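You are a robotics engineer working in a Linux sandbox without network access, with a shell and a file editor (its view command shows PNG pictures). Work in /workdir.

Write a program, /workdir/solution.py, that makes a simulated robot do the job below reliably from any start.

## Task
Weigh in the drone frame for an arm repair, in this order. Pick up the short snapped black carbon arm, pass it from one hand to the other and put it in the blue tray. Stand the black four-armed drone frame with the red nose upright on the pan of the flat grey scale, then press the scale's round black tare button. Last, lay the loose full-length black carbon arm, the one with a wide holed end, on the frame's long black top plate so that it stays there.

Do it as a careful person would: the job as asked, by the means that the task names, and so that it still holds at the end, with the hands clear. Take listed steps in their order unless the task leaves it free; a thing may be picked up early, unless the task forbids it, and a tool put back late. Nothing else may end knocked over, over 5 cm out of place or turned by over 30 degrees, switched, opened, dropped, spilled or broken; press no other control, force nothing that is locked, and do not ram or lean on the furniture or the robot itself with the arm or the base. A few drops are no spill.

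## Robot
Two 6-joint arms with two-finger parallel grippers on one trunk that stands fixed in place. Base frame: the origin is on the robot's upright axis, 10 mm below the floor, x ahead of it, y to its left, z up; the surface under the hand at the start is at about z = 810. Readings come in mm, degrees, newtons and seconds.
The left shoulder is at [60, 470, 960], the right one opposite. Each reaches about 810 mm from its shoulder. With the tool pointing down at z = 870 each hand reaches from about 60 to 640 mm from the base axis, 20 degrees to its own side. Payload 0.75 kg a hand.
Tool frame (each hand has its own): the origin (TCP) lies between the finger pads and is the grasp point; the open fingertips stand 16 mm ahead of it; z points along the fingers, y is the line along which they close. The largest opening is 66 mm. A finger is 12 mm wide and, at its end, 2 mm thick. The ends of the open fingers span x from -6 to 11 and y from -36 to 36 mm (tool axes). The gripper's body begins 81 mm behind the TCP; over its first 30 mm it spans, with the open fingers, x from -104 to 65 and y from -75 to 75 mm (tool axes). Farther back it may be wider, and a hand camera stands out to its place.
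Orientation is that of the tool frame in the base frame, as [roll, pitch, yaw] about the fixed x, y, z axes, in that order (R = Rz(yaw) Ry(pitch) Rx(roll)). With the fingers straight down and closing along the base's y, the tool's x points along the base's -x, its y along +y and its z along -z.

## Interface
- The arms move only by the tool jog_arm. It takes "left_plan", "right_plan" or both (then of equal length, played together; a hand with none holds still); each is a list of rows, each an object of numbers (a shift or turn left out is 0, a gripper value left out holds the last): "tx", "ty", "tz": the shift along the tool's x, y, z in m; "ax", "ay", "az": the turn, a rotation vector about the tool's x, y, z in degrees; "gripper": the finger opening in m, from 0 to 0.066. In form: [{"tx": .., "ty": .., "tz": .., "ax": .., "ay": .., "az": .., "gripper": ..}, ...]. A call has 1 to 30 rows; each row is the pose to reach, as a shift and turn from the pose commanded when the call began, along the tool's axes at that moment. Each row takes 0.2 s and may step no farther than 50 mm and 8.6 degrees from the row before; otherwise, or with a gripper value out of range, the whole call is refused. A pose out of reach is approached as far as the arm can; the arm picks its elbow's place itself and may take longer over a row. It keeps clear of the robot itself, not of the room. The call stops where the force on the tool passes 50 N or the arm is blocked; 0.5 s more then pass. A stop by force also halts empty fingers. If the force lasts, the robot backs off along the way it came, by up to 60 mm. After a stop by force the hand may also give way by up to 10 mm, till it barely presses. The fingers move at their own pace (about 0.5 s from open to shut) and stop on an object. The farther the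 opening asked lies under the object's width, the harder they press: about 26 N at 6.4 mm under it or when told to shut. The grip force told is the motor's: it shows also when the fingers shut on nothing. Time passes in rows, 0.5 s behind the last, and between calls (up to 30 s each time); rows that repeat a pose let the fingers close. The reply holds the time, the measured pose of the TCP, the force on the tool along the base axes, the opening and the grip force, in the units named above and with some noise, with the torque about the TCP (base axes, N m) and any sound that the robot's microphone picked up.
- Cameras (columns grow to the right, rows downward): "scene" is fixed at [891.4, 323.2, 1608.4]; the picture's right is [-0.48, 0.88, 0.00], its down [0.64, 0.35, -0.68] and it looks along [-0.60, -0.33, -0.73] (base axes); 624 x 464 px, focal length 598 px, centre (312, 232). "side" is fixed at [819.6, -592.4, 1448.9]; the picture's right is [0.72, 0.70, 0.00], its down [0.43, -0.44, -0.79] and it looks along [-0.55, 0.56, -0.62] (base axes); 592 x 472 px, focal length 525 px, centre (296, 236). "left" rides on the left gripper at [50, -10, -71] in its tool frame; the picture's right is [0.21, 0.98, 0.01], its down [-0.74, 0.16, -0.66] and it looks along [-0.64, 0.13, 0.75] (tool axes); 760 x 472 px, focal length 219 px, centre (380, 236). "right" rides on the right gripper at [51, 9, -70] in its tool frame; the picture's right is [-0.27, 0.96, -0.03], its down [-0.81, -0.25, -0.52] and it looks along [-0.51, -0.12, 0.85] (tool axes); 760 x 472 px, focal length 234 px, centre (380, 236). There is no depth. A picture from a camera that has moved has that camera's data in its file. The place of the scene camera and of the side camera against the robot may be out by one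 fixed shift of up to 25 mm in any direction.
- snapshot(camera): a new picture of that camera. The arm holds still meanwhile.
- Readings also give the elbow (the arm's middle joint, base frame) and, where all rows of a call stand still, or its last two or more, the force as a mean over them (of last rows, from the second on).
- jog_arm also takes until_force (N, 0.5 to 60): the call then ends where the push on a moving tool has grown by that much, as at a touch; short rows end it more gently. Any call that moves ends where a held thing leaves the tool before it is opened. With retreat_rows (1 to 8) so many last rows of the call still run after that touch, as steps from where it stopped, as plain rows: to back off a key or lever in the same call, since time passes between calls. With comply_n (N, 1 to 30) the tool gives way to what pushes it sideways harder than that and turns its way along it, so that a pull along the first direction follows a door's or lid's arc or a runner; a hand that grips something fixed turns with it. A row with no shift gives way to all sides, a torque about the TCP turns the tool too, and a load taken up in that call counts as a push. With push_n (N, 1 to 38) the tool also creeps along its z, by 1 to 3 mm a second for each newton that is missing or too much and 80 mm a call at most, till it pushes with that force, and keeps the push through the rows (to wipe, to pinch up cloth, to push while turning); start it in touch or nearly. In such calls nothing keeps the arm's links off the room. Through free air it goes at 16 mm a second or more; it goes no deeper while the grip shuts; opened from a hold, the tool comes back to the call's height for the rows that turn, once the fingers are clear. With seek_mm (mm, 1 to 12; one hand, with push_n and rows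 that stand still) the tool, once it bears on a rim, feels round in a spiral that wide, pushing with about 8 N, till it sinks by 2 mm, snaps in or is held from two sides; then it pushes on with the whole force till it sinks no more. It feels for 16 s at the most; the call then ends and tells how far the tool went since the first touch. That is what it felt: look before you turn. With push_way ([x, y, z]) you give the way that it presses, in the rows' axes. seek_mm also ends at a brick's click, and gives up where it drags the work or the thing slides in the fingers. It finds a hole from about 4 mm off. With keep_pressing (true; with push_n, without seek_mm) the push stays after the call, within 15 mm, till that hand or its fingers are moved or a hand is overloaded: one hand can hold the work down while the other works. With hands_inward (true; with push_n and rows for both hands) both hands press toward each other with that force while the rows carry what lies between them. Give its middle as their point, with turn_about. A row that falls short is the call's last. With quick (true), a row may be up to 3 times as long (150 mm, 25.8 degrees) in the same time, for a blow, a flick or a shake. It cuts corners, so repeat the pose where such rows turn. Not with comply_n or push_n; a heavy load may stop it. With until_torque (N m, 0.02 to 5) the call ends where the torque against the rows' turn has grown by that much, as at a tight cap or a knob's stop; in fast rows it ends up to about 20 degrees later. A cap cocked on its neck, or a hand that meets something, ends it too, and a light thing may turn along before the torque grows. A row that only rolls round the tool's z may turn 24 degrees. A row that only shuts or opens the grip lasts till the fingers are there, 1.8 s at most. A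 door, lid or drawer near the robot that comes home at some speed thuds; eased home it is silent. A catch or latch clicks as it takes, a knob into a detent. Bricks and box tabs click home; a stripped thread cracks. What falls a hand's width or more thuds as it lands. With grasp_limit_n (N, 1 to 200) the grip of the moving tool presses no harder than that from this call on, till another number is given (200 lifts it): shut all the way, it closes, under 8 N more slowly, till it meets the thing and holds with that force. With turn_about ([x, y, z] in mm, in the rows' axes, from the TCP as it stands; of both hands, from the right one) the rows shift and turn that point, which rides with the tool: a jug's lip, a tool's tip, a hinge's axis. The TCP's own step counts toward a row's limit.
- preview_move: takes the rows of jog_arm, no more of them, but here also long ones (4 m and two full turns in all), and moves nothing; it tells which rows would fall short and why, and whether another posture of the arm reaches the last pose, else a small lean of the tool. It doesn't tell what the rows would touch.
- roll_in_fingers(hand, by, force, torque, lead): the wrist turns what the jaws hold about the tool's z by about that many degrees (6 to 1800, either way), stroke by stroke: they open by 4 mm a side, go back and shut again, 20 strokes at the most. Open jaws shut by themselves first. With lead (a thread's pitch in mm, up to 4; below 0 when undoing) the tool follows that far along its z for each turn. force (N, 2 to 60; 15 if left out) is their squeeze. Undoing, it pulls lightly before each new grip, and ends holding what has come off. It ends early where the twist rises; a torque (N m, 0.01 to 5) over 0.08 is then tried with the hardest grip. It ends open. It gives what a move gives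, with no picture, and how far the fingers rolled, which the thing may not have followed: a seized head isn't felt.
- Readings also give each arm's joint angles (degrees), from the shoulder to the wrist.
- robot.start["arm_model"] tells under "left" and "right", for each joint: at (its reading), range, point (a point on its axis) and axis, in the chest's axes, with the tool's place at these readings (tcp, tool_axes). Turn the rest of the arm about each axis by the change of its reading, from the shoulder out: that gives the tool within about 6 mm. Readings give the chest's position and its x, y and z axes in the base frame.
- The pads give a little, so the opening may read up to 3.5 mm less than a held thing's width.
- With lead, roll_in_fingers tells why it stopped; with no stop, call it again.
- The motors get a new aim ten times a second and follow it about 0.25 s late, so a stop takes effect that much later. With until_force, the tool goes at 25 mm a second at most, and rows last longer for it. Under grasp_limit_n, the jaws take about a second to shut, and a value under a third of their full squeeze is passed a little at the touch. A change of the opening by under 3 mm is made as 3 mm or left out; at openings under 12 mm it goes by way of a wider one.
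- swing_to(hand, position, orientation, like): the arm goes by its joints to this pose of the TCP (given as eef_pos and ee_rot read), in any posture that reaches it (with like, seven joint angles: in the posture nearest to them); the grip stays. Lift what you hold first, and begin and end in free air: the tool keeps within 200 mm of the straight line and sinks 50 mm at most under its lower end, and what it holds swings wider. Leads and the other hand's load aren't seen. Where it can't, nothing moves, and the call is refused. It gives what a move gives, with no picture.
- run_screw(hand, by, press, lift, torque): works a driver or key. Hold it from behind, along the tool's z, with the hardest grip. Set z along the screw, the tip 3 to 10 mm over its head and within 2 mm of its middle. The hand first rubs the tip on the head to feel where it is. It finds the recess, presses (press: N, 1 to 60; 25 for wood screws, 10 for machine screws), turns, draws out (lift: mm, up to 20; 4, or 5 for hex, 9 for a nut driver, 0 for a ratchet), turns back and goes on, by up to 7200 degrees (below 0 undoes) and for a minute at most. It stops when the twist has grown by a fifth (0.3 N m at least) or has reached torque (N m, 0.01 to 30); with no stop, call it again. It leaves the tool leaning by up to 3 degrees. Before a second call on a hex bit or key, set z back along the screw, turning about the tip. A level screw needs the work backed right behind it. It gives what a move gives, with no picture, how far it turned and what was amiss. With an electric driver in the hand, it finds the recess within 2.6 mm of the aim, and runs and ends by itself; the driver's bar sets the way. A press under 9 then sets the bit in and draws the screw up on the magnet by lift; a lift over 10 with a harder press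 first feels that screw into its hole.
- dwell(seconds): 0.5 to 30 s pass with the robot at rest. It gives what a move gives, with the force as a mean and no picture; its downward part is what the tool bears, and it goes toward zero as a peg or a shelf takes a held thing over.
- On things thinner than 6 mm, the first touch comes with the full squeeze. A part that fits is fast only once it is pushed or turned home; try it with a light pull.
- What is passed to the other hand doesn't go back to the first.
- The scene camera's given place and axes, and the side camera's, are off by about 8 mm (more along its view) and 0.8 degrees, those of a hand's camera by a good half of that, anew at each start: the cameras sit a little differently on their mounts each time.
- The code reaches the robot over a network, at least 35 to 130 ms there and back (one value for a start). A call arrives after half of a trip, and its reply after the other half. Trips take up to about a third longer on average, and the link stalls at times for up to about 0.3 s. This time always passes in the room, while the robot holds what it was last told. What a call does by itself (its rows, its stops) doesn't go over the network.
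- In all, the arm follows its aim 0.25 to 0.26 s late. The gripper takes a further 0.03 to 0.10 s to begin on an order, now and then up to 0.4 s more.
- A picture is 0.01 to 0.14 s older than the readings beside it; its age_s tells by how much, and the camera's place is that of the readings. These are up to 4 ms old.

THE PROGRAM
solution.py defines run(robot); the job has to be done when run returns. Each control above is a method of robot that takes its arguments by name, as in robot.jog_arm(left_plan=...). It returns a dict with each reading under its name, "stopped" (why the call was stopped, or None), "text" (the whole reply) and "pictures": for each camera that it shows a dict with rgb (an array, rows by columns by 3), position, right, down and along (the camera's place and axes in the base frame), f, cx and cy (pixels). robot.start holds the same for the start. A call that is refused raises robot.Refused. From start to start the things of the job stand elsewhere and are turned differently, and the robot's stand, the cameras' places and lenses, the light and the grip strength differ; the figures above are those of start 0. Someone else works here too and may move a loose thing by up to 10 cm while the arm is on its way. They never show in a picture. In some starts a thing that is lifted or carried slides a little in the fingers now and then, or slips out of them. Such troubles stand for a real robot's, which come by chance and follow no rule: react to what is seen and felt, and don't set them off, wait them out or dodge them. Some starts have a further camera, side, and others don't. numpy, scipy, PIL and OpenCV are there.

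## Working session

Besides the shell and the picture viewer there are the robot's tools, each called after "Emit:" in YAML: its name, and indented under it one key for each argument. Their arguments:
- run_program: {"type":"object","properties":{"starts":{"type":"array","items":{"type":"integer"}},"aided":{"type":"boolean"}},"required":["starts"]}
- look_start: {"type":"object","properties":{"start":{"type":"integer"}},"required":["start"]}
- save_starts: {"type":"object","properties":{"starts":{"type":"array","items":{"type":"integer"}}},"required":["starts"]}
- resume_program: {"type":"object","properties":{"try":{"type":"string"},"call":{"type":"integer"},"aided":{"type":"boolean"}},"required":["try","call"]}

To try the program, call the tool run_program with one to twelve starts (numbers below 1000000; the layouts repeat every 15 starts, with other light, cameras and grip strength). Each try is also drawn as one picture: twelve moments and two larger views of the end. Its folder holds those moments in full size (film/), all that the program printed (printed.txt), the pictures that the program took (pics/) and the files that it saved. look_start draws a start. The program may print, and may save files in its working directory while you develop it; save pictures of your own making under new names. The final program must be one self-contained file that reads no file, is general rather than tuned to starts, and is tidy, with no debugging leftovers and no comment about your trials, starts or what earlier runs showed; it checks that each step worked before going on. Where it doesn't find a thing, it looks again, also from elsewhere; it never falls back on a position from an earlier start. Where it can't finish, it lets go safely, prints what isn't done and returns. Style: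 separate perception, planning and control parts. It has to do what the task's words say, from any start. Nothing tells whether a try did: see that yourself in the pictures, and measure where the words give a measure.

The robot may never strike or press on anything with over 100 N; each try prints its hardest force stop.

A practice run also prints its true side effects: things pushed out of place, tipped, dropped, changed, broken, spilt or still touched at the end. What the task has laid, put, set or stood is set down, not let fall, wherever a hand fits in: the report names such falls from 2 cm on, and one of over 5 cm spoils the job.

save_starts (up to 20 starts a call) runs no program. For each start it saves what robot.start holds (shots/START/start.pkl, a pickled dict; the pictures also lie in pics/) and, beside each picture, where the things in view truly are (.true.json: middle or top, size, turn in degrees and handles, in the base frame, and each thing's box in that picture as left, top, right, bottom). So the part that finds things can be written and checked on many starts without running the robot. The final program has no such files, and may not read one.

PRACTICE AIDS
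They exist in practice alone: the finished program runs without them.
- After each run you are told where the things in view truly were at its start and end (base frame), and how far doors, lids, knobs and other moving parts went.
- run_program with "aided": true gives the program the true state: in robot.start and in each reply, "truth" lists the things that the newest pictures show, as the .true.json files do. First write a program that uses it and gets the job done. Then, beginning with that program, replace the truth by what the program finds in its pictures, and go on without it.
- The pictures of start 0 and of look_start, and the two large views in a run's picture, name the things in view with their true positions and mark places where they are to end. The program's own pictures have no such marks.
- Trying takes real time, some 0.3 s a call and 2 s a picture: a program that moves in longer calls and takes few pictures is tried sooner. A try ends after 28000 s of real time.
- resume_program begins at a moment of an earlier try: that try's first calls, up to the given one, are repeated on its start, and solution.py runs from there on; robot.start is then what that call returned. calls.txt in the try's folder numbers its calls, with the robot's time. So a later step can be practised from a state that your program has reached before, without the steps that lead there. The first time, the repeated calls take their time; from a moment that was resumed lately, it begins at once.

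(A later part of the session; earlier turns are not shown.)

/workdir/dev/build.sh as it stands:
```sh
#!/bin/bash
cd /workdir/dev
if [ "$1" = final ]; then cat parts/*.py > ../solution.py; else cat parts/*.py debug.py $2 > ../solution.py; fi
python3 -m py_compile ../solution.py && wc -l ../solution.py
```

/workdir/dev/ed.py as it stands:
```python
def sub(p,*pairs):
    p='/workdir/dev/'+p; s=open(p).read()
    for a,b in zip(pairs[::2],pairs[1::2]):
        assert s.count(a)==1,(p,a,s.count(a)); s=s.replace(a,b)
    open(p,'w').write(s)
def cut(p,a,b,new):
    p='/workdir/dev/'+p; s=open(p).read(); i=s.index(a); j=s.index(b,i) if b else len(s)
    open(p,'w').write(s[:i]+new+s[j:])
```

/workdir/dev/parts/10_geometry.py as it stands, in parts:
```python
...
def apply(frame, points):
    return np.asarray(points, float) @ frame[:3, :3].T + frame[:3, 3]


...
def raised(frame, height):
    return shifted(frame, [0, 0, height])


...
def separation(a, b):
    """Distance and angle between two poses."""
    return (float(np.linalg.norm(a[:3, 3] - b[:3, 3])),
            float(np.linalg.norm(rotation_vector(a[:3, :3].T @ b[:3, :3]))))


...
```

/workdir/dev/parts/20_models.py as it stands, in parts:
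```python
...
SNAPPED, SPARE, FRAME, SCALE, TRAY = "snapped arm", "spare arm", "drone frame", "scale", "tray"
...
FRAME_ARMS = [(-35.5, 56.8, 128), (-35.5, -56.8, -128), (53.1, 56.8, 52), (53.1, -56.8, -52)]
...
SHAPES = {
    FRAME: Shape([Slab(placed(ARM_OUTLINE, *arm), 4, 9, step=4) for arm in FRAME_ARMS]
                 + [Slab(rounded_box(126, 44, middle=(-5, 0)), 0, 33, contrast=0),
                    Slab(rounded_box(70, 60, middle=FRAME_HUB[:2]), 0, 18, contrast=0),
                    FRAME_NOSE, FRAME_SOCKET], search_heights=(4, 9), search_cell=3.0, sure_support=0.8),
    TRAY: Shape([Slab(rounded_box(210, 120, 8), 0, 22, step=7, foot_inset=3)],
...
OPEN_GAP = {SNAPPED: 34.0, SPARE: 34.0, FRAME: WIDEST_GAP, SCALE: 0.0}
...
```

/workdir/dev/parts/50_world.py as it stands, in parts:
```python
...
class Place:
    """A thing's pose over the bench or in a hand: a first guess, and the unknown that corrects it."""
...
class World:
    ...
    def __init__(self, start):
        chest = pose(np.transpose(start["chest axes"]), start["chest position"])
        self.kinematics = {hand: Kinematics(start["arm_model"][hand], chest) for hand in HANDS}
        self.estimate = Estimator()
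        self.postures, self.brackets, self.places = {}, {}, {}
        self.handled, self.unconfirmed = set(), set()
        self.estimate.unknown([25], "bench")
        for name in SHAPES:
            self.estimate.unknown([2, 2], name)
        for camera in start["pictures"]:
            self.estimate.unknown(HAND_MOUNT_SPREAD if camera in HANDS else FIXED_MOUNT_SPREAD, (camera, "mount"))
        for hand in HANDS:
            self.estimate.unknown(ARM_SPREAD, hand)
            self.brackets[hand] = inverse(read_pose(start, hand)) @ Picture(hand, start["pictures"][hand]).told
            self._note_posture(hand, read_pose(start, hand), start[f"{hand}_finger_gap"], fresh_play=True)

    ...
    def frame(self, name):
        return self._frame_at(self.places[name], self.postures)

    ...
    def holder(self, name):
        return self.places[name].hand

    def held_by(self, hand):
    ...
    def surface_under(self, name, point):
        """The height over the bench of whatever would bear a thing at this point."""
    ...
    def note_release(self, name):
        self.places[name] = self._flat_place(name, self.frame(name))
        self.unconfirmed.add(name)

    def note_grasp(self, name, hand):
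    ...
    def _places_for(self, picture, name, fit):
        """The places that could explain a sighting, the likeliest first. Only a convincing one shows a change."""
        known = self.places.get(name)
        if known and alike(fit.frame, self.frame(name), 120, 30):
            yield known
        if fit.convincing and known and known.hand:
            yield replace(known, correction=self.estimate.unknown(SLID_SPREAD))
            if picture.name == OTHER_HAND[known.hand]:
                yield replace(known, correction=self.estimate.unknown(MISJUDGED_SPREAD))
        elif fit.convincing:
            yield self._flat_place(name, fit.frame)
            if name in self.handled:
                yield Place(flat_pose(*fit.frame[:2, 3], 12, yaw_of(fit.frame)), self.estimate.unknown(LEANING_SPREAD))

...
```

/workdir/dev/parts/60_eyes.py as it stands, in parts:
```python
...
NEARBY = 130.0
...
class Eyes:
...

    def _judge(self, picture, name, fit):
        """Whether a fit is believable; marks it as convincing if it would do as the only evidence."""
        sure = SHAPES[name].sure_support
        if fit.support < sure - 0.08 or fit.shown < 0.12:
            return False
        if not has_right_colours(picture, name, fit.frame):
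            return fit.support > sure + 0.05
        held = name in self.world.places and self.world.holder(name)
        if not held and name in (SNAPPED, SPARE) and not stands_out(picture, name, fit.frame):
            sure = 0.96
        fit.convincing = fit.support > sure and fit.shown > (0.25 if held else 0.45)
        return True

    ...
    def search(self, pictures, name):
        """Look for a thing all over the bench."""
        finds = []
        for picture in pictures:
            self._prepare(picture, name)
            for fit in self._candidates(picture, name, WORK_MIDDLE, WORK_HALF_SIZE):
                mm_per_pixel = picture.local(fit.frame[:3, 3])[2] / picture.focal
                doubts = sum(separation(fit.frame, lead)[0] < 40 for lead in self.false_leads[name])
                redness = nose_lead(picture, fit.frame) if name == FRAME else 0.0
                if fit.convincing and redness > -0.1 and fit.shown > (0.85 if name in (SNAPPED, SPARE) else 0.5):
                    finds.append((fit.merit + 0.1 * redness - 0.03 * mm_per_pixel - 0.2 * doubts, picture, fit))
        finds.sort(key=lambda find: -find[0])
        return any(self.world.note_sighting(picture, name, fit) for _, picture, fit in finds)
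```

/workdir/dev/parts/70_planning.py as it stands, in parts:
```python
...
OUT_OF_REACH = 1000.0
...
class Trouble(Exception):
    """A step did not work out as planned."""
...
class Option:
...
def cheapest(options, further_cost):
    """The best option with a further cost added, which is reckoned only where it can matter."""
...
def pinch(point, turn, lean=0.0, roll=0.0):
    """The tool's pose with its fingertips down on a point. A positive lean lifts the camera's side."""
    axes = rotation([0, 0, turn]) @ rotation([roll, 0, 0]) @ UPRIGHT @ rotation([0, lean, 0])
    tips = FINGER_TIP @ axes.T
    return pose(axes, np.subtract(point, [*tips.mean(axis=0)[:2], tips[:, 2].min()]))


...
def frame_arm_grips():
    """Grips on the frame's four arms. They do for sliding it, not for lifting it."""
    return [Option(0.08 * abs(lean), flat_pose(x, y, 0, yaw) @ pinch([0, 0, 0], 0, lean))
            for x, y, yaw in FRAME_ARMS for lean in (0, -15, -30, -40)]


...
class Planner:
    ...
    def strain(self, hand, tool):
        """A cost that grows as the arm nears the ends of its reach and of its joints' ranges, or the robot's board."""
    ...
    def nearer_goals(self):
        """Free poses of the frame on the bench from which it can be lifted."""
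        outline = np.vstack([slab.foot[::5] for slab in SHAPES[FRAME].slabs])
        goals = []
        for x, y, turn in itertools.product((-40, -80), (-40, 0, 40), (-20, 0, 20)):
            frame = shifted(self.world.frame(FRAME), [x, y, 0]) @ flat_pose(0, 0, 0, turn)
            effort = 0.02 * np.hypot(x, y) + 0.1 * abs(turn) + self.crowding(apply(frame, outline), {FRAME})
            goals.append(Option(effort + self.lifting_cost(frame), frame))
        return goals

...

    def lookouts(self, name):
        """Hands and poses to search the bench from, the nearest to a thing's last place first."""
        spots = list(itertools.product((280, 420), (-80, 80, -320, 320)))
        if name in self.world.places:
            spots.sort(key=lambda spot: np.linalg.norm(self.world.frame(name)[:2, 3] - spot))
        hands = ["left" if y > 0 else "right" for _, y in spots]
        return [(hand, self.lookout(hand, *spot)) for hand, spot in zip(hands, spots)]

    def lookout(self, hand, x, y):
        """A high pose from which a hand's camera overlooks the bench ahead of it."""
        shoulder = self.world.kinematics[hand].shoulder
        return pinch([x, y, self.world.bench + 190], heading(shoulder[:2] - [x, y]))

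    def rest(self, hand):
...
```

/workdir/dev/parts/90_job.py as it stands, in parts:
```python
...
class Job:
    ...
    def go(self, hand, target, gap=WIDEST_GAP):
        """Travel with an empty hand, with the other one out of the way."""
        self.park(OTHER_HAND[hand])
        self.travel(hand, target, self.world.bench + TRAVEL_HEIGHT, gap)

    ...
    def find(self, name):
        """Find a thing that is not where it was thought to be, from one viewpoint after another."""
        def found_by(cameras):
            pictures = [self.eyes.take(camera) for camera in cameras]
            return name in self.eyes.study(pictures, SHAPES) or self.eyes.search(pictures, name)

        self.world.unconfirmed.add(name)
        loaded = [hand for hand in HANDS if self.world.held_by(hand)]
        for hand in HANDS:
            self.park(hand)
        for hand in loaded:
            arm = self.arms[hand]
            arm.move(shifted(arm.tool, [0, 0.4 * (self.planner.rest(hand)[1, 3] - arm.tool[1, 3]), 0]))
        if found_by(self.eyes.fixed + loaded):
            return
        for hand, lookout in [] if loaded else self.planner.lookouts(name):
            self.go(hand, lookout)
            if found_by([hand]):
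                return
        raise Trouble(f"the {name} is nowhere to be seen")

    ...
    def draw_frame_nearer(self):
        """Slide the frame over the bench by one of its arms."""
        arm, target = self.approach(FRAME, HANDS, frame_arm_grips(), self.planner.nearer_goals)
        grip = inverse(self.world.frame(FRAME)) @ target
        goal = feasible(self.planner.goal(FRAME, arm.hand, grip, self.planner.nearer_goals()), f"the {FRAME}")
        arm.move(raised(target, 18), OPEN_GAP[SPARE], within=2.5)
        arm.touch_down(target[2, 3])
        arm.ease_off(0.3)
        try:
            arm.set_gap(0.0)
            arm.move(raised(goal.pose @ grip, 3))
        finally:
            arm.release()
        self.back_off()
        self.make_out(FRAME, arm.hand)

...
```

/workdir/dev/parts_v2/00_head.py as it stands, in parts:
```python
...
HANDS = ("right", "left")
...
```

Emit:
run_program:
  starts: [15,17,23,25]
  aided: true

```text
start 15: the program ran to its end; ended at 224 s after 143 calls; force stops 0; side effects: none; picture: runs/013_start15/film.png
truly, at the start (base frame, mm): snapped carbon arm middle [350.0, -341.0, 812.0], turned -14.0 degrees; parts tray top [435.0, 277.0, 812.0], turned 164.0 degrees; drone frame middle [657.0, -129.0, 827.0], turned -94.0 degrees; bench scale pan top [440.0, -76.0, 828.0], turned -103.0 degrees; bench scale tare button middle [326.0, -107.0, 829.0], slid to -0.0 (shut 0.0, open 2.0); spare carbon arm middle [417.0, -196.0, 812.0], turned -4.0 degrees; carbon top plate middle [645.0, -128.0, 841.0], turned -94.0 degrees; bench scale middle [422.0, -72.0, 819.0], turned -103.0 degrees; parts tray middle [435.0, 277.0, 821.0], turned 164.0 degrees; drone battery socket middle [588.0, -128.0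, 839.0], turned -94.0 degrees; rear left drone arm middle [625.0, -70.0, 816.0], turned 124.0 degrees; crosswise carbon strip end middle [653.0, 194.0, 810.0], turned to 0.0 degrees (shut -100.0, open 100.0); rear right drone arm middle [618.0, -183.0, 816.0], turned -132.0 degrees; battery checker middle [487.0, -383.0, 823.0], turned -150.0 degrees; middle plate with press nuts middle [666.0, -129.0, 821.0], turned -94.0 degrees; crosswise carbon strip middle [643.0, 268.0, 810.0], turned -82.0 degrees
truly, at the end (base frame, mm): snapped carbon arm middle [436.0, 277.0, 816.0], turned 14.0 degrees; parts tray top [436.0, 277.0, 812.0], turned 164.0 degrees; drone frame middle [441.0, -75.0, 845.0], turned -103.0 degrees; bench scale pan top [440.0, -76.0, 828.0], turned -103.0 degrees; bench scale tare button middle [326.0, -107.0, 829.0], slid to -0.0 (shut 0.0, open 2.0); spare carbon arm middle [431.0, -73.0, 863.0], turned 77.0 degrees; carbon top plate middle [429.0, -72.0, 859.0], turned -103.0 degrees; parts tray middle [436.0, 277.0, 821.0], turned 164.0 degrees; battery checker middle [487.0, -383.0, 823.0], turned -150.0 degrees; rear right drone arm middle [393.0, -122.0, 834.0], turned -141.0 degrees; front right drone arm middle [480.0, -142.0, 834.0], turned -65.0 degrees; drone battery socket middle [373.0, -64.0, 857.0], turned -103.0 degrees; carbon nose plate middle [494.0, -87.0, 866.0], turned -103.0 degrees; middle plate with press nuts middle [449.0, -77.0, 839.0], turned -103.0 degrees; bench scale middle [422.0, -72.0, 819.0], turned -103.0 degrees; red camera guards middle [499.0, -88.0, 847.0], turned -103.0 degrees
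truly, parts that move: bench scale tare button slides from 0 (shut) to 2 (open) mm: -0 at the start, -0 to 2 on the way, -0 at the end; crosswise carbon strip end turns from -100 (shut) to 100 (open) degrees: 0 at the start, 0 to 0 on the way, 0 at the end; woven carbon strip end turns from -100 (shut) to 100 (open) degrees: -0 at the start, -0 to -0 on the way, -0 at the end; lengthwise carbon strip end turns from -100 (shut) to 100 (open) degrees: -0 at the start, -0 to -0 on the way, -0 at the end; flight camera turns from 5 (shut) to 50 (open) degrees: 35 at the start, 35 to 35 on the way, 35 at the end
FAULTS [('move', 'snapped arm', 60, 50, 30, 'approach'), ('move', 'tray', -40, 80, 20, 'set_down'), ('move', 'spare arm', -50, -70, -30, 'approach'), ('push',)]
The job is done.

start 17: the program ran to its end; ended at 223 s after 139 calls; force stops 0; side effects: none; picture: runs/013_start17/film.png
truly, at the start (base frame, mm): snapped carbon arm middle [486.0, -221.0, 805.0], turned -71.0 degrees; parts tray top [298.0, 339.0, 805.0], turned -62.0 degrees; drone frame middle [645.0, 50.0, 820.0], turned -81.0 degrees; bench scale pan top [416.0, 54.0, 820.0], turned -82.0 degrees; bench scale tare button middle [321.0, -15.0, 821.0], slid to -0.0 (shut 0.0, open 2.0); spare carbon arm middle [445.0, -93.0, 805.0], turned 156.0 degrees; carbon top plate middle [633.0, 48.0, 834.0], turned -81.0 degrees; bench scale middle [398.0, 51.0, 811.0], turned -82.0 degrees; parts tray middle [298.0, 339.0, 813.0], turned -62.0 degrees; drone battery socket middle [578.0, 35.0, 831.0], turned -81.0 degrees; rear left drone arm middle [601.0, 100.0, 809.0], turned 137.0 degrees; crosswise carbon strip end middle [515.0, 368.0, 803.0], turned to 0.0 degrees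 (shut -100.0, open 100.0); rear right drone arm middle [619.0, -12.0, 809.0], turned -119.0 degrees; middle plate with press nuts middle [654.0, 51.0, 813.0], turned -81.0 degrees; battery checker middle [622.0, -262.0, 815.0], turned -120.0 degrees; carbon nose plate middle [699.0, 58.0, 840.0], turned -81.0 degrees
truly, at the end (base frame, mm): snapped carbon arm middle [295.0, 344.0, 809.0], turned 119.0 degrees; parts tray top [298.0, 339.0, 805.0], turned -62.0 degrees; drone frame middle [419.0, 55.0, 838.0], turned -81.0 degrees; bench scale pan top [416.0, 54.0, 820.0], turned -82.0 degrees; bench scale tare button middle [321.0, -15.0, 821.0], slid to -0.0 (shut 0.0, open 2.0); spare carbon arm middle [404.0, 56.0, 855.0], turned -81.0 degrees; carbon top plate middle [406.0, 54.0, 852.0], turned -81.0 degrees; parts tray middle [298.0, 339.0, 813.0], turned -62.0 degrees; crosswise carbon strip end middle [515.0, 368.0, 803.0], turned to 0.0 degrees (shut -100.0, open 100.0); rear left drone arm middle [375.0, 106.0, 827.0], turned 137.0 degrees; crosswise carbon strip middle [539.0, 439.0, 803.0], turned -108.0 degrees; front left drone arm middle [463.0, 120.0, 827.0], turned 61.0 degrees; drone battery socket middle [351.0, 41.0, 849.0], turned -81.0 degrees; plate screw middle [360.0, 33.0, 851.0], turned -81.0 degrees; middle plate with press nuts middle [427.0, 57.0, 831.0], turned -81.0 degrees; carbon nose plate middle [473.0, 64.0, 858.0], turned -81.0 degrees
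truly, parts that move: bench scale tare button slides from 0 (shut) to 2 (open) mm: -0 at the start, -0 to 2 on the way, -0 at the end; crosswise carbon strip end turns from -100 (shut) to 100 (open) degrees: 0 at the start, 0 to 0 on the way, 0 at the end; woven carbon strip end turns from -100 (shut) to 100 (open) degrees: -0 at the start, -0 to -0 on the way, -0 at the end; flight camera turns from 5 (shut) to 50 (open) degrees: 35 at the start, 35 to 35 on the way, 35 at the end
FAULTS [('noside',), ('move', 'drone frame', -40, 85, 10, 'approach'), ('move', 'scale', -20, -90, 15, 'set_down'), ('slip', ('snapped arm', False), 0.6)]
Trouble: the snapped arm slipped out of the right hand.
The job is done.

start 23: the program ran to its end; ended at 889 s after 414 calls; force stops 0; side effects: snapped carbon arm was let fall 3 cm into its place; picture: runs/013_start23/film.png
truly, at the start (base frame, mm): snapped carbon arm middle [299.0, -217.0, 802.0], turned -74.0 degrees; parts tray top [435.0, 219.0, 802.0], turned -6.0 degrees; drone frame middle [603.0, -22.0, 817.0], turned -88.0 degrees; bench scale pan top [383.0, 10.0, 817.0], turned -83.0 degrees; bench scale tare button middle [286.0, -57.0, 818.0], slid to -0.0 (shut 0.0, open 2.0); spare carbon arm middle [374.0, -340.0, 802.0], turned -76.0 degrees; carbon top plate middle [591.0, -22.0, 831.0], turned -88.0 degrees; bench scale middle [365.0, 8.0, 808.0], turned -83.0 degrees; parts tray middle [435.0, 219.0, 810.0], turned -6.0 degrees; battery checker middle [462.0, -259.0, 812.0], turned -97.0 degrees; drone battery socket middle [535.0, -28.0, 828.0], turned -88.0 degrees; rear left drone arm middle [565.0, 34.0, 806.0], turned 130.0 degrees; crosswise carbon strip end middle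 [489.0, 317.0, 800.0], turned to 0.0 degrees (shut -100.0, open 100.0); rear right drone arm middle [569.0, -80.0, 806.0], turned -126.0 degrees; middle plate with press nuts middle [612.0, -21.0, 810.0], turned -88.0 degrees
truly, at the end (base frame, mm): snapped carbon arm middle [372.0, 143.0, 802.0], turned -158.0 degrees; parts tray top [435.0, 219.0, 802.0], turned -6.0 degrees; drone frame middle [603.0, -22.0, 817.0], turned -88.0 degrees; bench scale pan top [383.0, 10.0, 817.0], turned -83.0 degrees; bench scale tare button middle [286.0, -57.0, 818.0], slid to -0.0 (shut 0.0, open 2.0); spare carbon arm middle [374.0, -340.0, 802.0], turned -76.0 degrees; carbon top plate middle [591.0, -22.0, 831.0], turned -88.0 degrees; battery checker middle [462.0, -259.0, 812.0], turned -97.0 degrees; parts tray middle [435.0, 219.0, 810.0], turned -6.0 degrees; crosswise carbon strip end middle [489.0, 317.0, 800.0], turned to 0.0 degrees (shut -100.0, open 100.0); crosswise carbon strip middle [545.0, 367.0, 800.0], turned -138.0 degrees; main plug of the large battery middle [580.0, -437.0, 803.0], turned 67.0 degrees; large battery black lead middle [589.0, -477.0, 813.0]; large battery red lead middle [597.0, -476.0, 812.0]; woven carbon strip end middle [604.0, 302.0, 800.0], turned to -0.0 degrees (shut -100.0, open 100.0); woven carbon strip middle [613.0, 376.0, 800.0], turned -97.0 degrees
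truly, parts that move: bench scale tare button slides from 0 (shut) to 2 (open) mm: -0 at the start, -0 to -0 on the way, -0 at the end; crosswise carbon strip end turns from -100 (shut) to 100 (open) degrees: 0 at the start, 0 to 0 on the way, 0 at the end; woven carbon strip end turns from -100 (shut) to 100 (open) degrees: -0 at the start, -0 to -0 on the way, -0 at the end; lengthwise carbon strip end turns from -100 (shut) to 100 (open) degrees: -0 at the start, -0 to -0 on the way, -0 at the end; bend tester plunger slides from 0 (shut) to 39 (open) mm: -0 at the start, -0 to -0 on the way, -0 at the end; tester power button slides from 0 (shut) to 2 (open) mm: -0 at the start, -0 to -0 on the way, -0 at the end
FAULTS [('slip', ('snapped arm', True), 0.4), ('slip', ('drone frame', True), 0.5)]
Trouble: the snapped arm slipped out of the left hand.
Trouble: the snapped arm does not stay in sight.
Trouble: the snapped arm does not stay in sight.
Trouble: the snapped arm does not stay in sight.
Trouble: the snapped arm does not stay in sight.
Trouble: the snapped arm does not stay in sight.
Trouble: the snapped arm does not stay in sight.
Trouble: the snapped arm does not stay in sight.
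Trouble: the snapped arm does not stay in sight.
Trouble: the snapped arm does not stay in sight.
Trouble: the snapped arm does not stay in sight.
Trouble: the snapped arm does not stay in sight.
Trouble: the snapped arm does not stay in sight.
Trouble: the snapped arm does not stay in sight.
Trouble: the snapped arm does not stay in sight.
Trouble: the snapped arm does not stay in sight.
Trouble: the snapped arm does not stay in sight.
Not done: pass the snapped arm from hand to hand and put it in the tray.
Not done: stand the drone frame on the scale.
Not done: press the tare button.
Not done: lay the spare arm on the frame's top plate.

start 25: the program ran to its end; ended at 224 s after 140 calls; force stops 0; side effects: none; picture: runs/013_start25/film.png
truly, at the start (base frame, mm): snapped carbon arm middle [334.0, -119.0, 807.0], turned -72.0 degrees; parts tray top [373.0, 441.0, 807.0], turned 139.0 degrees; drone frame middle [637.0, 96.0, 821.0], turned -81.0 degrees; bench scale pan top [414.0, 105.0, 822.0], turned -68.0 degrees; bench scale tare button middle [338.0, 15.0, 823.0], slid to -0.0 (shut 0.0, open 2.0); spare carbon arm middle [487.0, -180.0, 807.0], turned 29.0 degrees; carbon top plate middle [625.0, 94.0, 836.0], turned -81.0 degrees; bench scale middle [397.0, 98.0, 813.0], turned -68.0 degrees; drone battery socket middle [570.0, 82.0, 833.0], turned -81.0 degrees; rear left drone arm middle [593.0, 147.0, 810.0], turned 137.0 degrees; parts tray middle [373.0, 441.0, 816.0], turned 139.0 degrees; crosswise carbon strip end middle [494.0, 426.0, 805.0], turned to -0.0 degrees (shut -100.0, open 100.0); rear right drone arm middle [610.0, 35.0, 810.0], turned -119.0 degrees; middle plate with press nuts middle [646.0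, 98.0, 815.0], turned -81.0 degrees; carbon nose plate middle [691.0, 104.0, 842.0], turned -81.0 degrees; front left drone arm middle [681.0, 160.0, 810.0], turned 61.0 degrees
truly, at the end (base frame, mm): snapped carbon arm middle [372.0, 438.0, 811.0], turned -41.0 degrees; parts tray top [371.0, 440.0, 807.0], turned 140.0 degrees; drone frame middle [411.0, 110.0, 839.0], turned -67.0 degrees; bench scale pan top [414.0, 105.0, 822.0], turned -68.0 degrees; bench scale tare button middle [338.0, 15.0, 823.0], slid to -0.0 (shut 0.0, open 2.0); spare carbon arm middle [401.0, 102.0, 857.0], turned 113.0 degrees; carbon top plate middle [400.0, 105.0, 854.0], turned -67.0 degrees; parts tray middle [371.0, 440.0, 816.0], turned 140.0 degrees; rear left drone arm middle [356.0, 148.0, 828.0], turned 151.0 degrees; crosswise carbon strip end middle [494.0, 426.0, 805.0], turned to -0.0 degrees (shut -100.0, open 100.0); front left drone arm middle [438.0, 183.0, 828.0], turned 75.0 degrees; plate screw middle [453.0, 142.0, 857.0], turned -67.0 degrees; plate screw middle [440.0, 136.0, 852.0], turned -67.0 degrees; carbon nose plate middle [461.0, 131.0, 860.0], turned -67.0 degrees; middle plate with press nuts middle [419.0, 113.0, 833.0], turned -67.0 degrees; drone battery socket middle [349.0, 79.0, 851.0], turned -67.0 degrees
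truly, parts that move: bench scale tare button slides from 0 (shut) to 2 (open) mm: -0 at the start, -0 to 2 on the way, -0 at the end; crosswise carbon strip end turns from -100 (shut) to 100 (open) degrees: -0 at the start, -0 to -0 on the way, -0 at the end; woven carbon strip end turns from -100 (shut) to 100 (open) degrees: -0 at the start, -0 to -0 on the way, -0 at the end; lengthwise carbon strip end turns from -100 (shut) to 100 (open) degrees: -0 at the start, -0 to -0 on the way, -0 at the end; flight camera turns from 5 (shut) to 50 (open) degrees: 35 at the start, 35 to 35 on the way, 35 at the end
FAULTS [('noside',), ('slip', ('spare arm', True), 0.8)]
Trouble: the spare arm slipped out of the right hand.
Trouble: the left hand shut to 0 mm and so missed the spare arm.
The job is done.
```

```bash
cd /workdir/dev; ./build.sh; ./an 013 110 | cut -c1-200 | awk '/^==/{n=0} n++<14'
```

```text
1866 ../solution.py
== 013_start15: -1.5 -0.6 3.6 -0.3 -0.5 -0.0 -1.9  L 28.5  clicks 1 carries 5 plans 7
 #37 PIC left: tr 0.98/0.7/9 sc! 0.89/0.4/38 sn 0.88/0.6/7
 drone frame NOT SEEN (654.0,-127.5,-0.1 y-3 t0,0) true [ 719. -129. 810. 845.] -4.0 0
#5 right sn* 0.98/1.0/0;#35 scene tr* 0.95/0.9/433,0;#71 scene dr* 0.98/0.8/18731,0;#114 right sp* 0.98/1.0/4;
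== 013_start17: -2.5 4.2 -2.7 -0.1 0.8 1.3 5.4  L 28.0  clicks 1 carries 6 plans 6
TROUBLE the snapped arm slipped out of the right hand
FIND snapped arm
 #33 PIC right: dr 0.99/0.4/4 sc 0.95/0.3/8 sp! 0.99/0.4/146 sn 0.94/0.7/2
 drone frame NOT SEEN (654.7,58.6,-0.0 y9 t0,-0) true [645. 50. 802. 837.] 9.0 0
 scale NOT SEEN (386.5,-32.1,0.0 y24 t0,0) true [398. 51. 802. 820.] 8.0 0
FIND scale
 spare arm NOT SEEN (414.7,65.4,86.8 y-82 t-1,0) [-0.2 -0.4 1.3 -0.2 2.6 0.5] true [405. 59. 888. 900.] -81.0 
#21 scene sn* 0.97/0.9/3;#51 scene sp* 0.98/1.0/173,0;#65 left dr* 0.97/0.9/161,0;#81 scene sc* 0.92/0.8/318,1;
== 013_start23: -1.9  L  clicks 0 carries 2 plans 65
TROUBLE the snapped arm slipped out of the left hand
FIND snapped arm
 snapped arm NOT SEEN (606.5,306.2,13.6 y70 t22,-2) true [372. 143. 799. 804.] -158.0 180
FIND snapped arm
 snapped arm NOT SEEN (607.2,306.0,14.5 y68 t25,-3) true [372. 143. 799. 804.] -158.0 180
FIND snapped arm
 snapped arm NOT SEEN (607.3,305.4,14.7 y68 t25,-3) true [372. 143. 799. 804.] -158.0 180
FIND snapped arm
 snapped arm NOT SEEN (607.3,305.4,14.8 y67 t26,-4) true [372. 143. 799. 804.] -158.0 180
FIND snapped arm
TROUBLE the snapped arm does not stay in sight
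 snapped arm NOT SEEN (607.5,304.1,15.7 y67 t26,-4) true [372. 143. 799. 804.] -158.0 180
FIND snapped arm
== 013_start25: -0.2 -1.0 -0.7 0.2 1.4 -0.5 -3.6 0.3  L 28.5  clicks 1 carries 5 plans 7
 #0 PIC side: dr* 0.98/1.0/0 sp* 0.98/1.0/0 sn* 0.98/1.0/0 dr 0.98/1.0/0 tr! 0.91/0.9/186,45 tr 0.90/0.9/3 sc 
 #90 t145 r n4 [435.5 56.3 917.2] F [ -7. -10. 0.] gap 0.0 65.5 heard: thud
TROUBLE the spare arm slipped out of the right hand
FIND spare arm
 #96 PIC right: dr 0.83/0.9/5 tr! 0.91/0.2/33 sc 0.94/0.6/5
 spare arm NOT SEEN (452.8,47.0,11.8 y69 t6,-1) true [450. 49. 818. 839.] 68.0 173
FIND spare arm
TROUBLE the left hand shut to 0 mm and so missed the spare arm
#94 scene sp* 0.99/0.8/109,59,0;#115 left sp* 0.98/0.8/407,124,1;
```

```bash
cd /workdir/dev; python3 - <<'E'
from ed import *
sub('parts/70_planning.py','''    """Grips on the frame's four arms. They''','''    """Grips on the wide ends of the frame's arms. They''','pinch([0, 0, 0], 0, lean))\n            for x, y, yaw in FRAME_ARMS for lean in (0, -15, -30, -40)]',
'pinch([37, 0, 0], 0, lean, roll))\n            for x, y, yaw in FRAME_ARMS for lean in (0, -15, -30, -40) for roll in (0, -14, 14)]','Option(0.08 * abs(lean), flat_pose','Option(0.08 * abs(lean) + 0.3 * abs(roll), flat_pose',
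'itertools.product((-40, -80), (-40, 0, 40)','itertools.product((-50, -95), (-45, 0, 45)')
cut('parts/70_planning.py','    def lookouts(self','    def lookout(self','''    def lookouts(self, name):
        """Hands and poses to search the bench from, beginning over the place where a thing was lost."""
        spots = list(itertools.product((280, 420), (-80, 80, -320, 320)))
        if name in self.world.places:
            lost = self.world.released.get(name, self.world.frame(name))[:2, 3]
            spots = sorted([lost, *spots], key=lambda spot: np.linalg.norm(lost - spot))
        for spot in spots:
            views = [Option(0, self.lookout(hand, *spot), hand) for hand in HANDS]
            best = cheapest(views, lambda view: self.strain(view.hand, view.pose))
            if best.cost < OUT_OF_REACH:
                yield best.hand, best.pose

''')
sub('parts/90_job.py','raised(target, 18), OPEN_GAP[SPARE], within','raised(target, 18), within',
'''        raise Trouble(f"the {name} is nowhere''','''        self.eyes.false_leads[name].clear()
        raise Trouble(f"the {name} is nowhere''')
sub('parts/50_world.py','''        self.postures, self.brackets, self.places = {}, {}, {}
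        self.handled, self.unconfirmed = set(), set()
''','''        self.postures, self.brackets, self.places, self.released = {}, {}, {}, {}
        self.handled, self.unconfirmed = set(), set()
''','''        self.unconfirmed.add(name)
''','''        self.released[name] = self.frame(name)
        self.unconfirmed.add(name)
''','''        return self.places[name].hand
''','''        return self.places[name].hand if name in self.places else None
''','''            if name in self.handled:
                yield Place(''','''            if name in self.handled and any(self.surface_under(name, corner)
                                            for corner in apply(fit.frame, 1.3 * SHAPES[name].corners)):
                yield Place(''')
sub('parts/60_eyes.py','''        if fit.support < sure - 0.08 or fit.shown < 0.12:
            return False
''','''        held = self.world.holder(name)
        if fit.support < sure - 0.08 or fit.shown < 0.12 or (not held and self._doubts(name, fit.frame) >= 2):
            return False
''','''        held = name in self.world.places and self.world.holder(name)
''','','''    def _judge(self''','''    def _doubts(self, name, frame):
        """Reasons against a place: close looks there that showed nothing, and a long way from where it was let go."""
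        way = separation(frame, self.world.released.get(name, frame))[0]
        return sum(separation(frame, lead)[0] < 40 for lead in self.false_leads[name]) + way / NEARBY

    def _judge(self''','''                doubts = sum(separation(fit.frame, lead)[0] < 40 for lead in self.false_leads[name])
''','''                doubts = self._doubts(name, fit.frame)
''')
E
cat > plan1.py <<'E'
_PLAN = {8: [('slip', (SNAPPED, True), .4), ('slip', (FRAME, True), .5)],
         3: [('slip', (SNAPPED, True), .6), ('slip', (FRAME, True), .3), ('slip', (SPARE, True), .3)],
         12: [('noside',), ('slip', (SNAPPED, False), .95), ('slip', (FRAME, True), .65), ('slip', (SPARE, True), .95)]}
E
timeout 550 python3 mock.py 0 20 drone | grep -v "sp The job is done" | cut -c1-150; ./build.sh dev "faults.py plan1.py"
```

```text
1 [731. -57.] 32 33 39 r:sn l:sn Trouble: the drone frame is out of reach.
18 [735.  45.] -23 38 37 r:sn l:sn Trouble: the drone frame is out of reach.
1917 ../solution.py
```

Emit:
run_program:
  starts: [23,18,27]
  aided: true

```text
start 23: the program ran to its end; ended at 256 s after 144 calls; force stops 0; side effects: none; picture: runs/014_start23/film.png
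truly, at the start (base frame, mm): snapped carbon arm middle [299.0, -217.0, 802.0], turned -74.0 degrees; parts tray top [435.0, 219.0, 802.0], turned -6.0 degrees; drone frame middle [603.0, -22.0, 817.0], turned -88.0 degrees; bench scale pan top [383.0, 10.0, 817.0], turned -83.0 degrees; bench scale tare button middle [286.0, -57.0, 818.0], slid to -0.0 (shut 0.0, open 2.0); spare carbon arm middle [374.0, -340.0, 802.0], turned -76.0 degrees; carbon top plate middle [591.0, -22.0, 831.0], turned -88.0 degrees; bench scale middle [365.0, 8.0, 808.0], turned -83.0 degrees; parts tray middle [435.0, 219.0, 810.0], turned -6.0 degrees; battery checker middle [462.0, -259.0, 812.0], turned -97.0 degrees; drone battery socket middle [535.0, -28.0, 828.0], turned -88.0 degrees; rear left drone arm middle [565.0, 34.0, 806.0], turned 130.0 degrees; crosswise carbon strip end middle [489.0, 317.0, 800.0], turned to 0.0 degrees (shut -100.0, open 100.0); rear right drone arm middle [569.0, -80.0, 806.0], turned -126.0 degrees; middle plate with press nuts middle [612.0, -21.0, 810.0], turned -88.0 degrees
truly, at the end (base frame, mm): snapped carbon arm middle [437.0, 219.0, 806.0], turned 172.0 degrees; parts tray top [435.0, 219.0, 802.0], turned -6.0 degrees; drone frame middle [383.0, 15.0, 835.0], turned -83.0 degrees; bench scale pan top [383.0, 10.0, 817.0], turned -83.0 degrees; bench scale tare button middle [286.0, -57.0, 818.0], slid to -0.0 (shut 0.0, open 2.0); spare carbon arm middle [369.0, 18.0, 852.0], turned -83.0 degrees; carbon top plate middle [370.0, 14.0, 849.0], turned -83.0 degrees; battery checker middle [462.0, -259.0, 812.0], turned -97.0 degrees; parts tray middle [435.0, 219.0, 810.0], turned -6.0 degrees; crosswise carbon strip end middle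 [489.0, 317.0, 800.0], turned to 0.0 degrees (shut -100.0, open 100.0); crosswise carbon strip middle [545.0, 367.0, 800.0], turned -138.0 degrees; main plug of the large battery middle [580.0, -437.0, 803.0], turned 67.0 degrees; rear left drone arm middle [341.0, 68.0, 824.0], turned 135.0 degrees; large battery black lead middle [589.0, -477.0, 813.0]; front left drone arm middle [429.0, 78.0, 824.0], turned 59.0 degrees; large battery red lead middle [597.0, -476.0, 812.0]
truly, parts that move: bench scale tare button slides from 0 (shut) to 2 (open) mm: -0 at the start, -0 to 0.4 on the way, -0 at the end; crosswise carbon strip end turns from -100 (shut) to 100 (open) degrees: 0 at the start, 0 to 0 on the way, 0 at the end; woven carbon strip end turns from -100 (shut) to 100 (open) degrees: -0 at the start, -0 to -0 on the way, -0 at the end; lengthwise carbon strip end turns from -100 (shut) to 100 (open) degrees: -0 at the start, -0 to -0 on the way, -0 at the end; flight camera turns from 5 (shut) to 50 (open) degrees: 35 at the start, 35 to 35 on the way, 35 at the end
FAULTS [('slip', ('snapped arm', True), 0.4), ('slip', ('drone frame', True), 0.5)]
Trouble: the snapped arm slipped out of the left hand.
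Trouble: the drone frame slipped out of the right hand.
The job is done.

start 18: the program ran to its end; ended at 485 s after 256 calls; force stops 0; side effects: none; picture: runs/014_start18/film.png
truly, at the start (base frame, mm): snapped carbon arm middle [383.0, -183.0, 797.0], turned 146.0 degrees; parts tray top [449.0, 319.0, 797.0], turned 167.0 degrees; drone frame middle [646.0, 87.0, 812.0], turned -84.0 degrees; bench scale pan top [418.0, 90.0, 813.0], turned -89.0 degrees; bench scale tare button middle [315.0, 33.0, 814.0], slid to -0.0 (shut 0.0, open 2.0); spare carbon arm middle [340.0, -74.0, 797.0], turned -150.0 degrees; carbon top plate middle [633.0, 86.0, 826.0], turned -84.0 degrees; parts tray middle [449.0, 319.0, 806.0], turned 167.0 degrees; bench scale middle [400.0, 89.0, 804.0], turned -89.0 degrees; drone battery socket middle [578.0, 76.0, 824.0], turned -84.0 degrees; rear left drone arm middle [604.0, 140.0, 801.0], turned 134.0 degrees; crosswise carbon strip end middle [535.0, 425.0, 795.0], turned to 0.0 degrees (shut -100.0, open 100.0); middle plate with press nuts middle [654.0, 88.0, 806.0], turned -84.0 degrees; rear right drone arm middle [616.0, 27.0, 801.0], turned -122.0 degrees; crosswise carbon strip middle [581.0, 483.0, 795.0], turned -128.0 degrees; front left drone arm middle [692.0, 150.0, 801.0], turned 58.0 degrees
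truly, at the end (base frame, mm): snapped carbon arm middle [450.0, 319.0, 801.0], turned 166.0 degrees; parts tray top [450.0, 318.0, 797.0], turned 167.0 degrees; drone frame middle [416.0, 89.0, 830.0], turned -165.0 degrees; bench scale pan top [418.0, 90.0, 813.0], turned -89.0 degrees; bench scale tare button middle [315.0, 33.0, 814.0], slid to -0.0 (shut 0.0, open 2.0); spare carbon arm middle [411.0, 100.0, 848.0], turned 15.0 degrees; carbon top plate middle [413.0, 101.0, 844.0], turned -165.0 degrees; parts tray middle [450.0, 318.0, 806.0], turned 167.0 degrees; drone battery socket middle [395.0, 155.0, 842.0], turned -165.0 degrees; plate screw middle [387.0, 145.0, 843.0], turned -165.0 degrees; crosswise carbon strip end middle [535.0, 425.0, 795.0], turned to 0.0 degrees (shut -100.0, open 100.0); rear right drone arm middle [352.0, 109.0, 819.0], turned 157.0 degrees; rear left drone arm middle [462.0, 139.0, 819.0], turned 53.0 degrees; bench scale middle [400.0, 90.0, 804.0], turned -89.0 degrees; middle plate with press nuts middle [419.0, 81.0, 824.0], turned -165.0 degrees; crosswise carbon strip middle [581.0, 483.0, 795.0], turned -128.0 degrees
truly, parts that move: bench scale tare button slides from 0 (shut) to 2 (open) mm: -0 at the start, -0 to 1.4 on the way, -0 at the end; crosswise carbon strip end turns from -100 (shut) to 100 (open) degrees: 0 at the start, 0 to 0 on the way, 0 at the end; woven carbon strip end turns from -100 (shut) to 100 (open) degrees: -0 at the start, -0 to -0 on the way, -0 at the end; flight camera turns from 5 (shut) to 50 (open) degrees: 35 at the start, 35 to 35 on the way, 35 at the end
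FAULTS [('slip', ('snapped arm', True), 0.6), ('slip', ('drone frame', True), 0.3), ('slip', ('spare arm', True), 0.3)]
Trouble: the snapped arm slipped out of the left hand.
Trouble: the drone frame slipped out of the left hand.
Trouble: the spare arm slipped out of the right hand.
Trouble: the left hand shut to 0 mm and so missed the spare arm.
Trouble: the spare arm is nowhere to be seen.
The job is done.

start 27: the program ran to its end; ended at 258 s after 151 calls; force stops 0; side effects: none; picture: runs/014_start27/film.png
truly, at the start (base frame, mm): snapped carbon arm middle [358.0, -243.0, 812.0], turned -87.0 degrees; parts tray top [409.0, 412.0, 812.0], turned 31.0 degrees; drone frame middle [600.0, 55.0, 827.0], turned -88.0 degrees; bench scale pan top [374.0, 79.0, 828.0], turned -85.0 degrees; bench scale tare button middle [275.0, 16.0, 829.0], slid to -0.0 (shut 0.0, open 2.0); spare carbon arm middle [438.0, -80.0, 812.0], turned 119.0 degrees; carbon top plate middle [588.0, 55.0, 841.0], turned -88.0 degrees; bench scale middle [356.0, 78.0, 819.0], turned -85.0 degrees; drone battery socket middle [532.0, 49.0, 838.0], turned -88.0 degrees; rear left drone arm middle [563.0, 111.0, 816.0], turned 130.0 degrees; parts tray middle [409.0, 412.0, 821.0], turned 31.0 degrees; middle plate with press nuts middle [609.0, 56.0, 821.0], turned -88.0 degrees; rear right drone arm middle [567.0, -3.0, 816.0], turned -126.0 degrees; crosswise carbon strip end middle [565.0, 382.0, 810.0], turned to 0.0 degrees (shut -100.0, open 100.0); front left drone arm middle [651.0, 114.0, 816.0], turned 54.0 degrees; carbon nose plate middle [655.0, 57.0, 848.0], turned -88.0 degrees
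truly, at the end (base frame, mm): snapped carbon arm middle [410.0, 414.0, 816.0], turned 30.0 degrees; parts tray top [409.0, 412.0, 812.0], turned 31.0 degrees; drone frame middle [373.0, 82.0, 845.0], turned -86.0 degrees; bench scale pan top [374.0, 79.0, 828.0], turned -85.0 degrees; bench scale tare button middle [275.0, 16.0, 829.0], slid to -0.0 (shut 0.0, open 2.0); spare carbon arm middle [364.0, 74.0, 863.0], turned 95.0 degrees; carbon top plate middle [360.0, 81.0, 859.0], turned -86.0 degrees; parts tray middle [409.0, 412.0, 821.0], turned 31.0 degrees; rear left drone arm middle [332.0, 136.0, 834.0], turned 132.0 degrees; front left drone arm middle [421.0, 143.0, 834.0], turned 56.0 degrees; drone battery socket middle [305.0, 73.0, 856.0], turned -86.0 degrees; crosswise carbon strip end middle [565.0, 382.0, 810.0], turned to 0.0 degrees (shut -100.0, open 100.0); plate screw middle [313.0, 63.0, 858.0], turned -86.0 degrees; carbon nose plate middle [427.0, 86.0, 866.0], turned -86.0 degrees; middle plate with press nuts middle [382.0, 83.0, 839.0], turned -85.0 degrees; crosswise carbon strip middle [560.0, 457.0, 810.0], turned -86.0 degrees
truly, parts that move: bench scale tare button slides from 0 (shut) to 2 (open) mm: -0 at the start, -0 to 2 on the way, -0 at the end; crosswise carbon strip end turns from -100 (shut) to 100 (open) degrees: 0 at the start, 0 to 0 on the way, 0 at the end; woven carbon strip end turns from -100 (shut) to 100 (open) degrees: -0 at the start, -0 to -0 on the way, -0 at the end; flight camera turns from 5 (shut) to 50 (open) degrees: 35 at the start, 35 to 35 on the way, 35 at the end; lengthwise carbon strip end turns from -100 (shut) to 100 (open) degrees: -0 at the start, -0 to -0 on the way, -0 at the end
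FAULTS [('noside',), ('slip', ('snapped arm', False), 0.95), ('slip', ('drone frame', True), 0.65), ('slip', ('spare arm', True), 0.95)]
Trouble: the snapped arm slipped out of the right hand.
Trouble: the right hand shut to 0 mm and so missed the snapped arm.
Trouble: the drone frame slipped out of the left hand.
Trouble: the spare arm slipped out of the left hand.
The job is done.
```

```bash
cd /workdir/dev; ./build.sh; ./an 014 110 | cut -c1-200 | awk '/^==/{n=0} n++<16'
```

```text
1878 ../solution.py
== 014_start18: -0.7 5.1 1.1 -0.4 0.9 2.1 10.4 2.5 1.5 2.7 -0.9  L None None None None None None  clicks 2 carries 8 plans 11
TROUBLE the snapped arm slipped out of the left hand
FIND snapped arm
TROUBLE the drone frame slipped out of the left hand
FIND drone frame
 #135 t238 r n4 [349.1 -55.9 900.5] F [ -7. -13. 0.] gap 0.0 65.8 heard: thud
TROUBLE the spare arm slipped out of the right hand
FIND spare arm
TROUBLE the left hand shut to 0 mm and so missed the spare arm
 spare arm NOT SEEN (358.1,-46.9,-0.0 y-154 t-0,-0) true [359. -57. 795. 800.] -161.0 0
FIND spare arm
TROUBLE the spare arm is nowhere to be seen
FIND spare arm
 #226 PIC left: dr 0.83/0.2/2 sc! 0.80/0.4/38 sp 0.98/1.0/7
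 spare arm NOT SEEN (411.8,96.0,77.7 y15 t-0,-0) [-1.3 0. 1.4 -0.3 3.1 -0.9] true [408. 101. 868. 883.] 14.0 8
#39 scene sn* 0.99/1.0/1;#158 right sc* 0.84/0.6/39,13;#161 side dr* 0.93/0.9/96,1;#184 scene sp* 0.99/0.5/1003,0;
== 014_start23: -1.7 4.8 1.7 -0.3 1.4 1.1 -1.9  L 28.5  clicks 1 carries 6 plans 6
 #20 PIC right: dr! 0.77/0.3/32 sc 0.90/0.6/0 sn 0.98/0.6/0
TROUBLE the snapped arm slipped out of the left hand
FIND snapped arm
 #38 PIC left: tr 0.95/0.8/4 sc! 0.69/0.3/56 sn 0.92/1.0/1
 #47 PIC left: tr! 0.81/0.2/33 sc 0.77/0.2/0 sn 0.85/0.6/2
TROUBLE the drone frame slipped out of the right hand
FIND drone frame
 spare arm NOT SEEN (369.0,21.8,84.0 y-83 t-0,1) [-0.5 -0.1 1. 0.7 2.2 0.2] true [374. 19. 883. 893.] -83.0 2
#80 scene dr* 0.95/1.0/257,1;
== 014_start27: 2.0 4.3 -2.8 -0.7 -0.4 0.4 2.2  L 28.5  clicks 1 carries 6 plans 7
TROUBLE the snapped arm slipped out of the right hand
FIND snapped arm
TROUBLE the right hand shut to 0 mm and so missed the snapped arm
TROUBLE the drone frame slipped out of the left hand
FIND drone frame
TROUBLE the spare arm slipped out of the left hand
FIND spare arm
```

```bash
cd /workdir/dev; ls; ls parts; wc -l parts/*; cat build.sh
```

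```text
__pycache__
an
build.sh
common.py
debug.py
ed.py
err0.pkl
faults.py
finger.pkl
fingerfit.py
kin.py
lagfit.py
lg
mock.py
mont.py
o1.txt
o2.txt
parts
parts_v1
parts_v2
plan1.py
probe.py
proto.py
r1.py
r2.py
r3.py
r4.py
r5.py
replay.py
sh2
shadow.py
t1.py
t10.py
t2.py
t3.py
t4.py
t5.py
t6.py
t7.py
t8.py
t9.py
t9b.py
00_head.py
10_geometry.py
20_models.py
30_vision.py
40_estimator.py
50_world.py
60_eyes.py
70_planning.py
80_control.py
90_job.py
   26 parts/00_head.py
  122 parts/10_geometry.py
  177 parts/20_models.py
  289 parts/30_vision.py
   70 parts/40_estimator.py
  212 parts/50_world.py
  155 parts/60_eyes.py
  271 parts/70_planning.py
  182 parts/80_control.py
  289 parts/90_job.py
 1793 total
#!/bin/bash
cd /workdir/dev
if [ "$1" = final ]; then cat parts/*.py > ../solution.py; else cat parts/*.py debug.py $2 > ../solution.py; fi
python3 -m py_compile ../solution.py && wc -l ../solution.py
```

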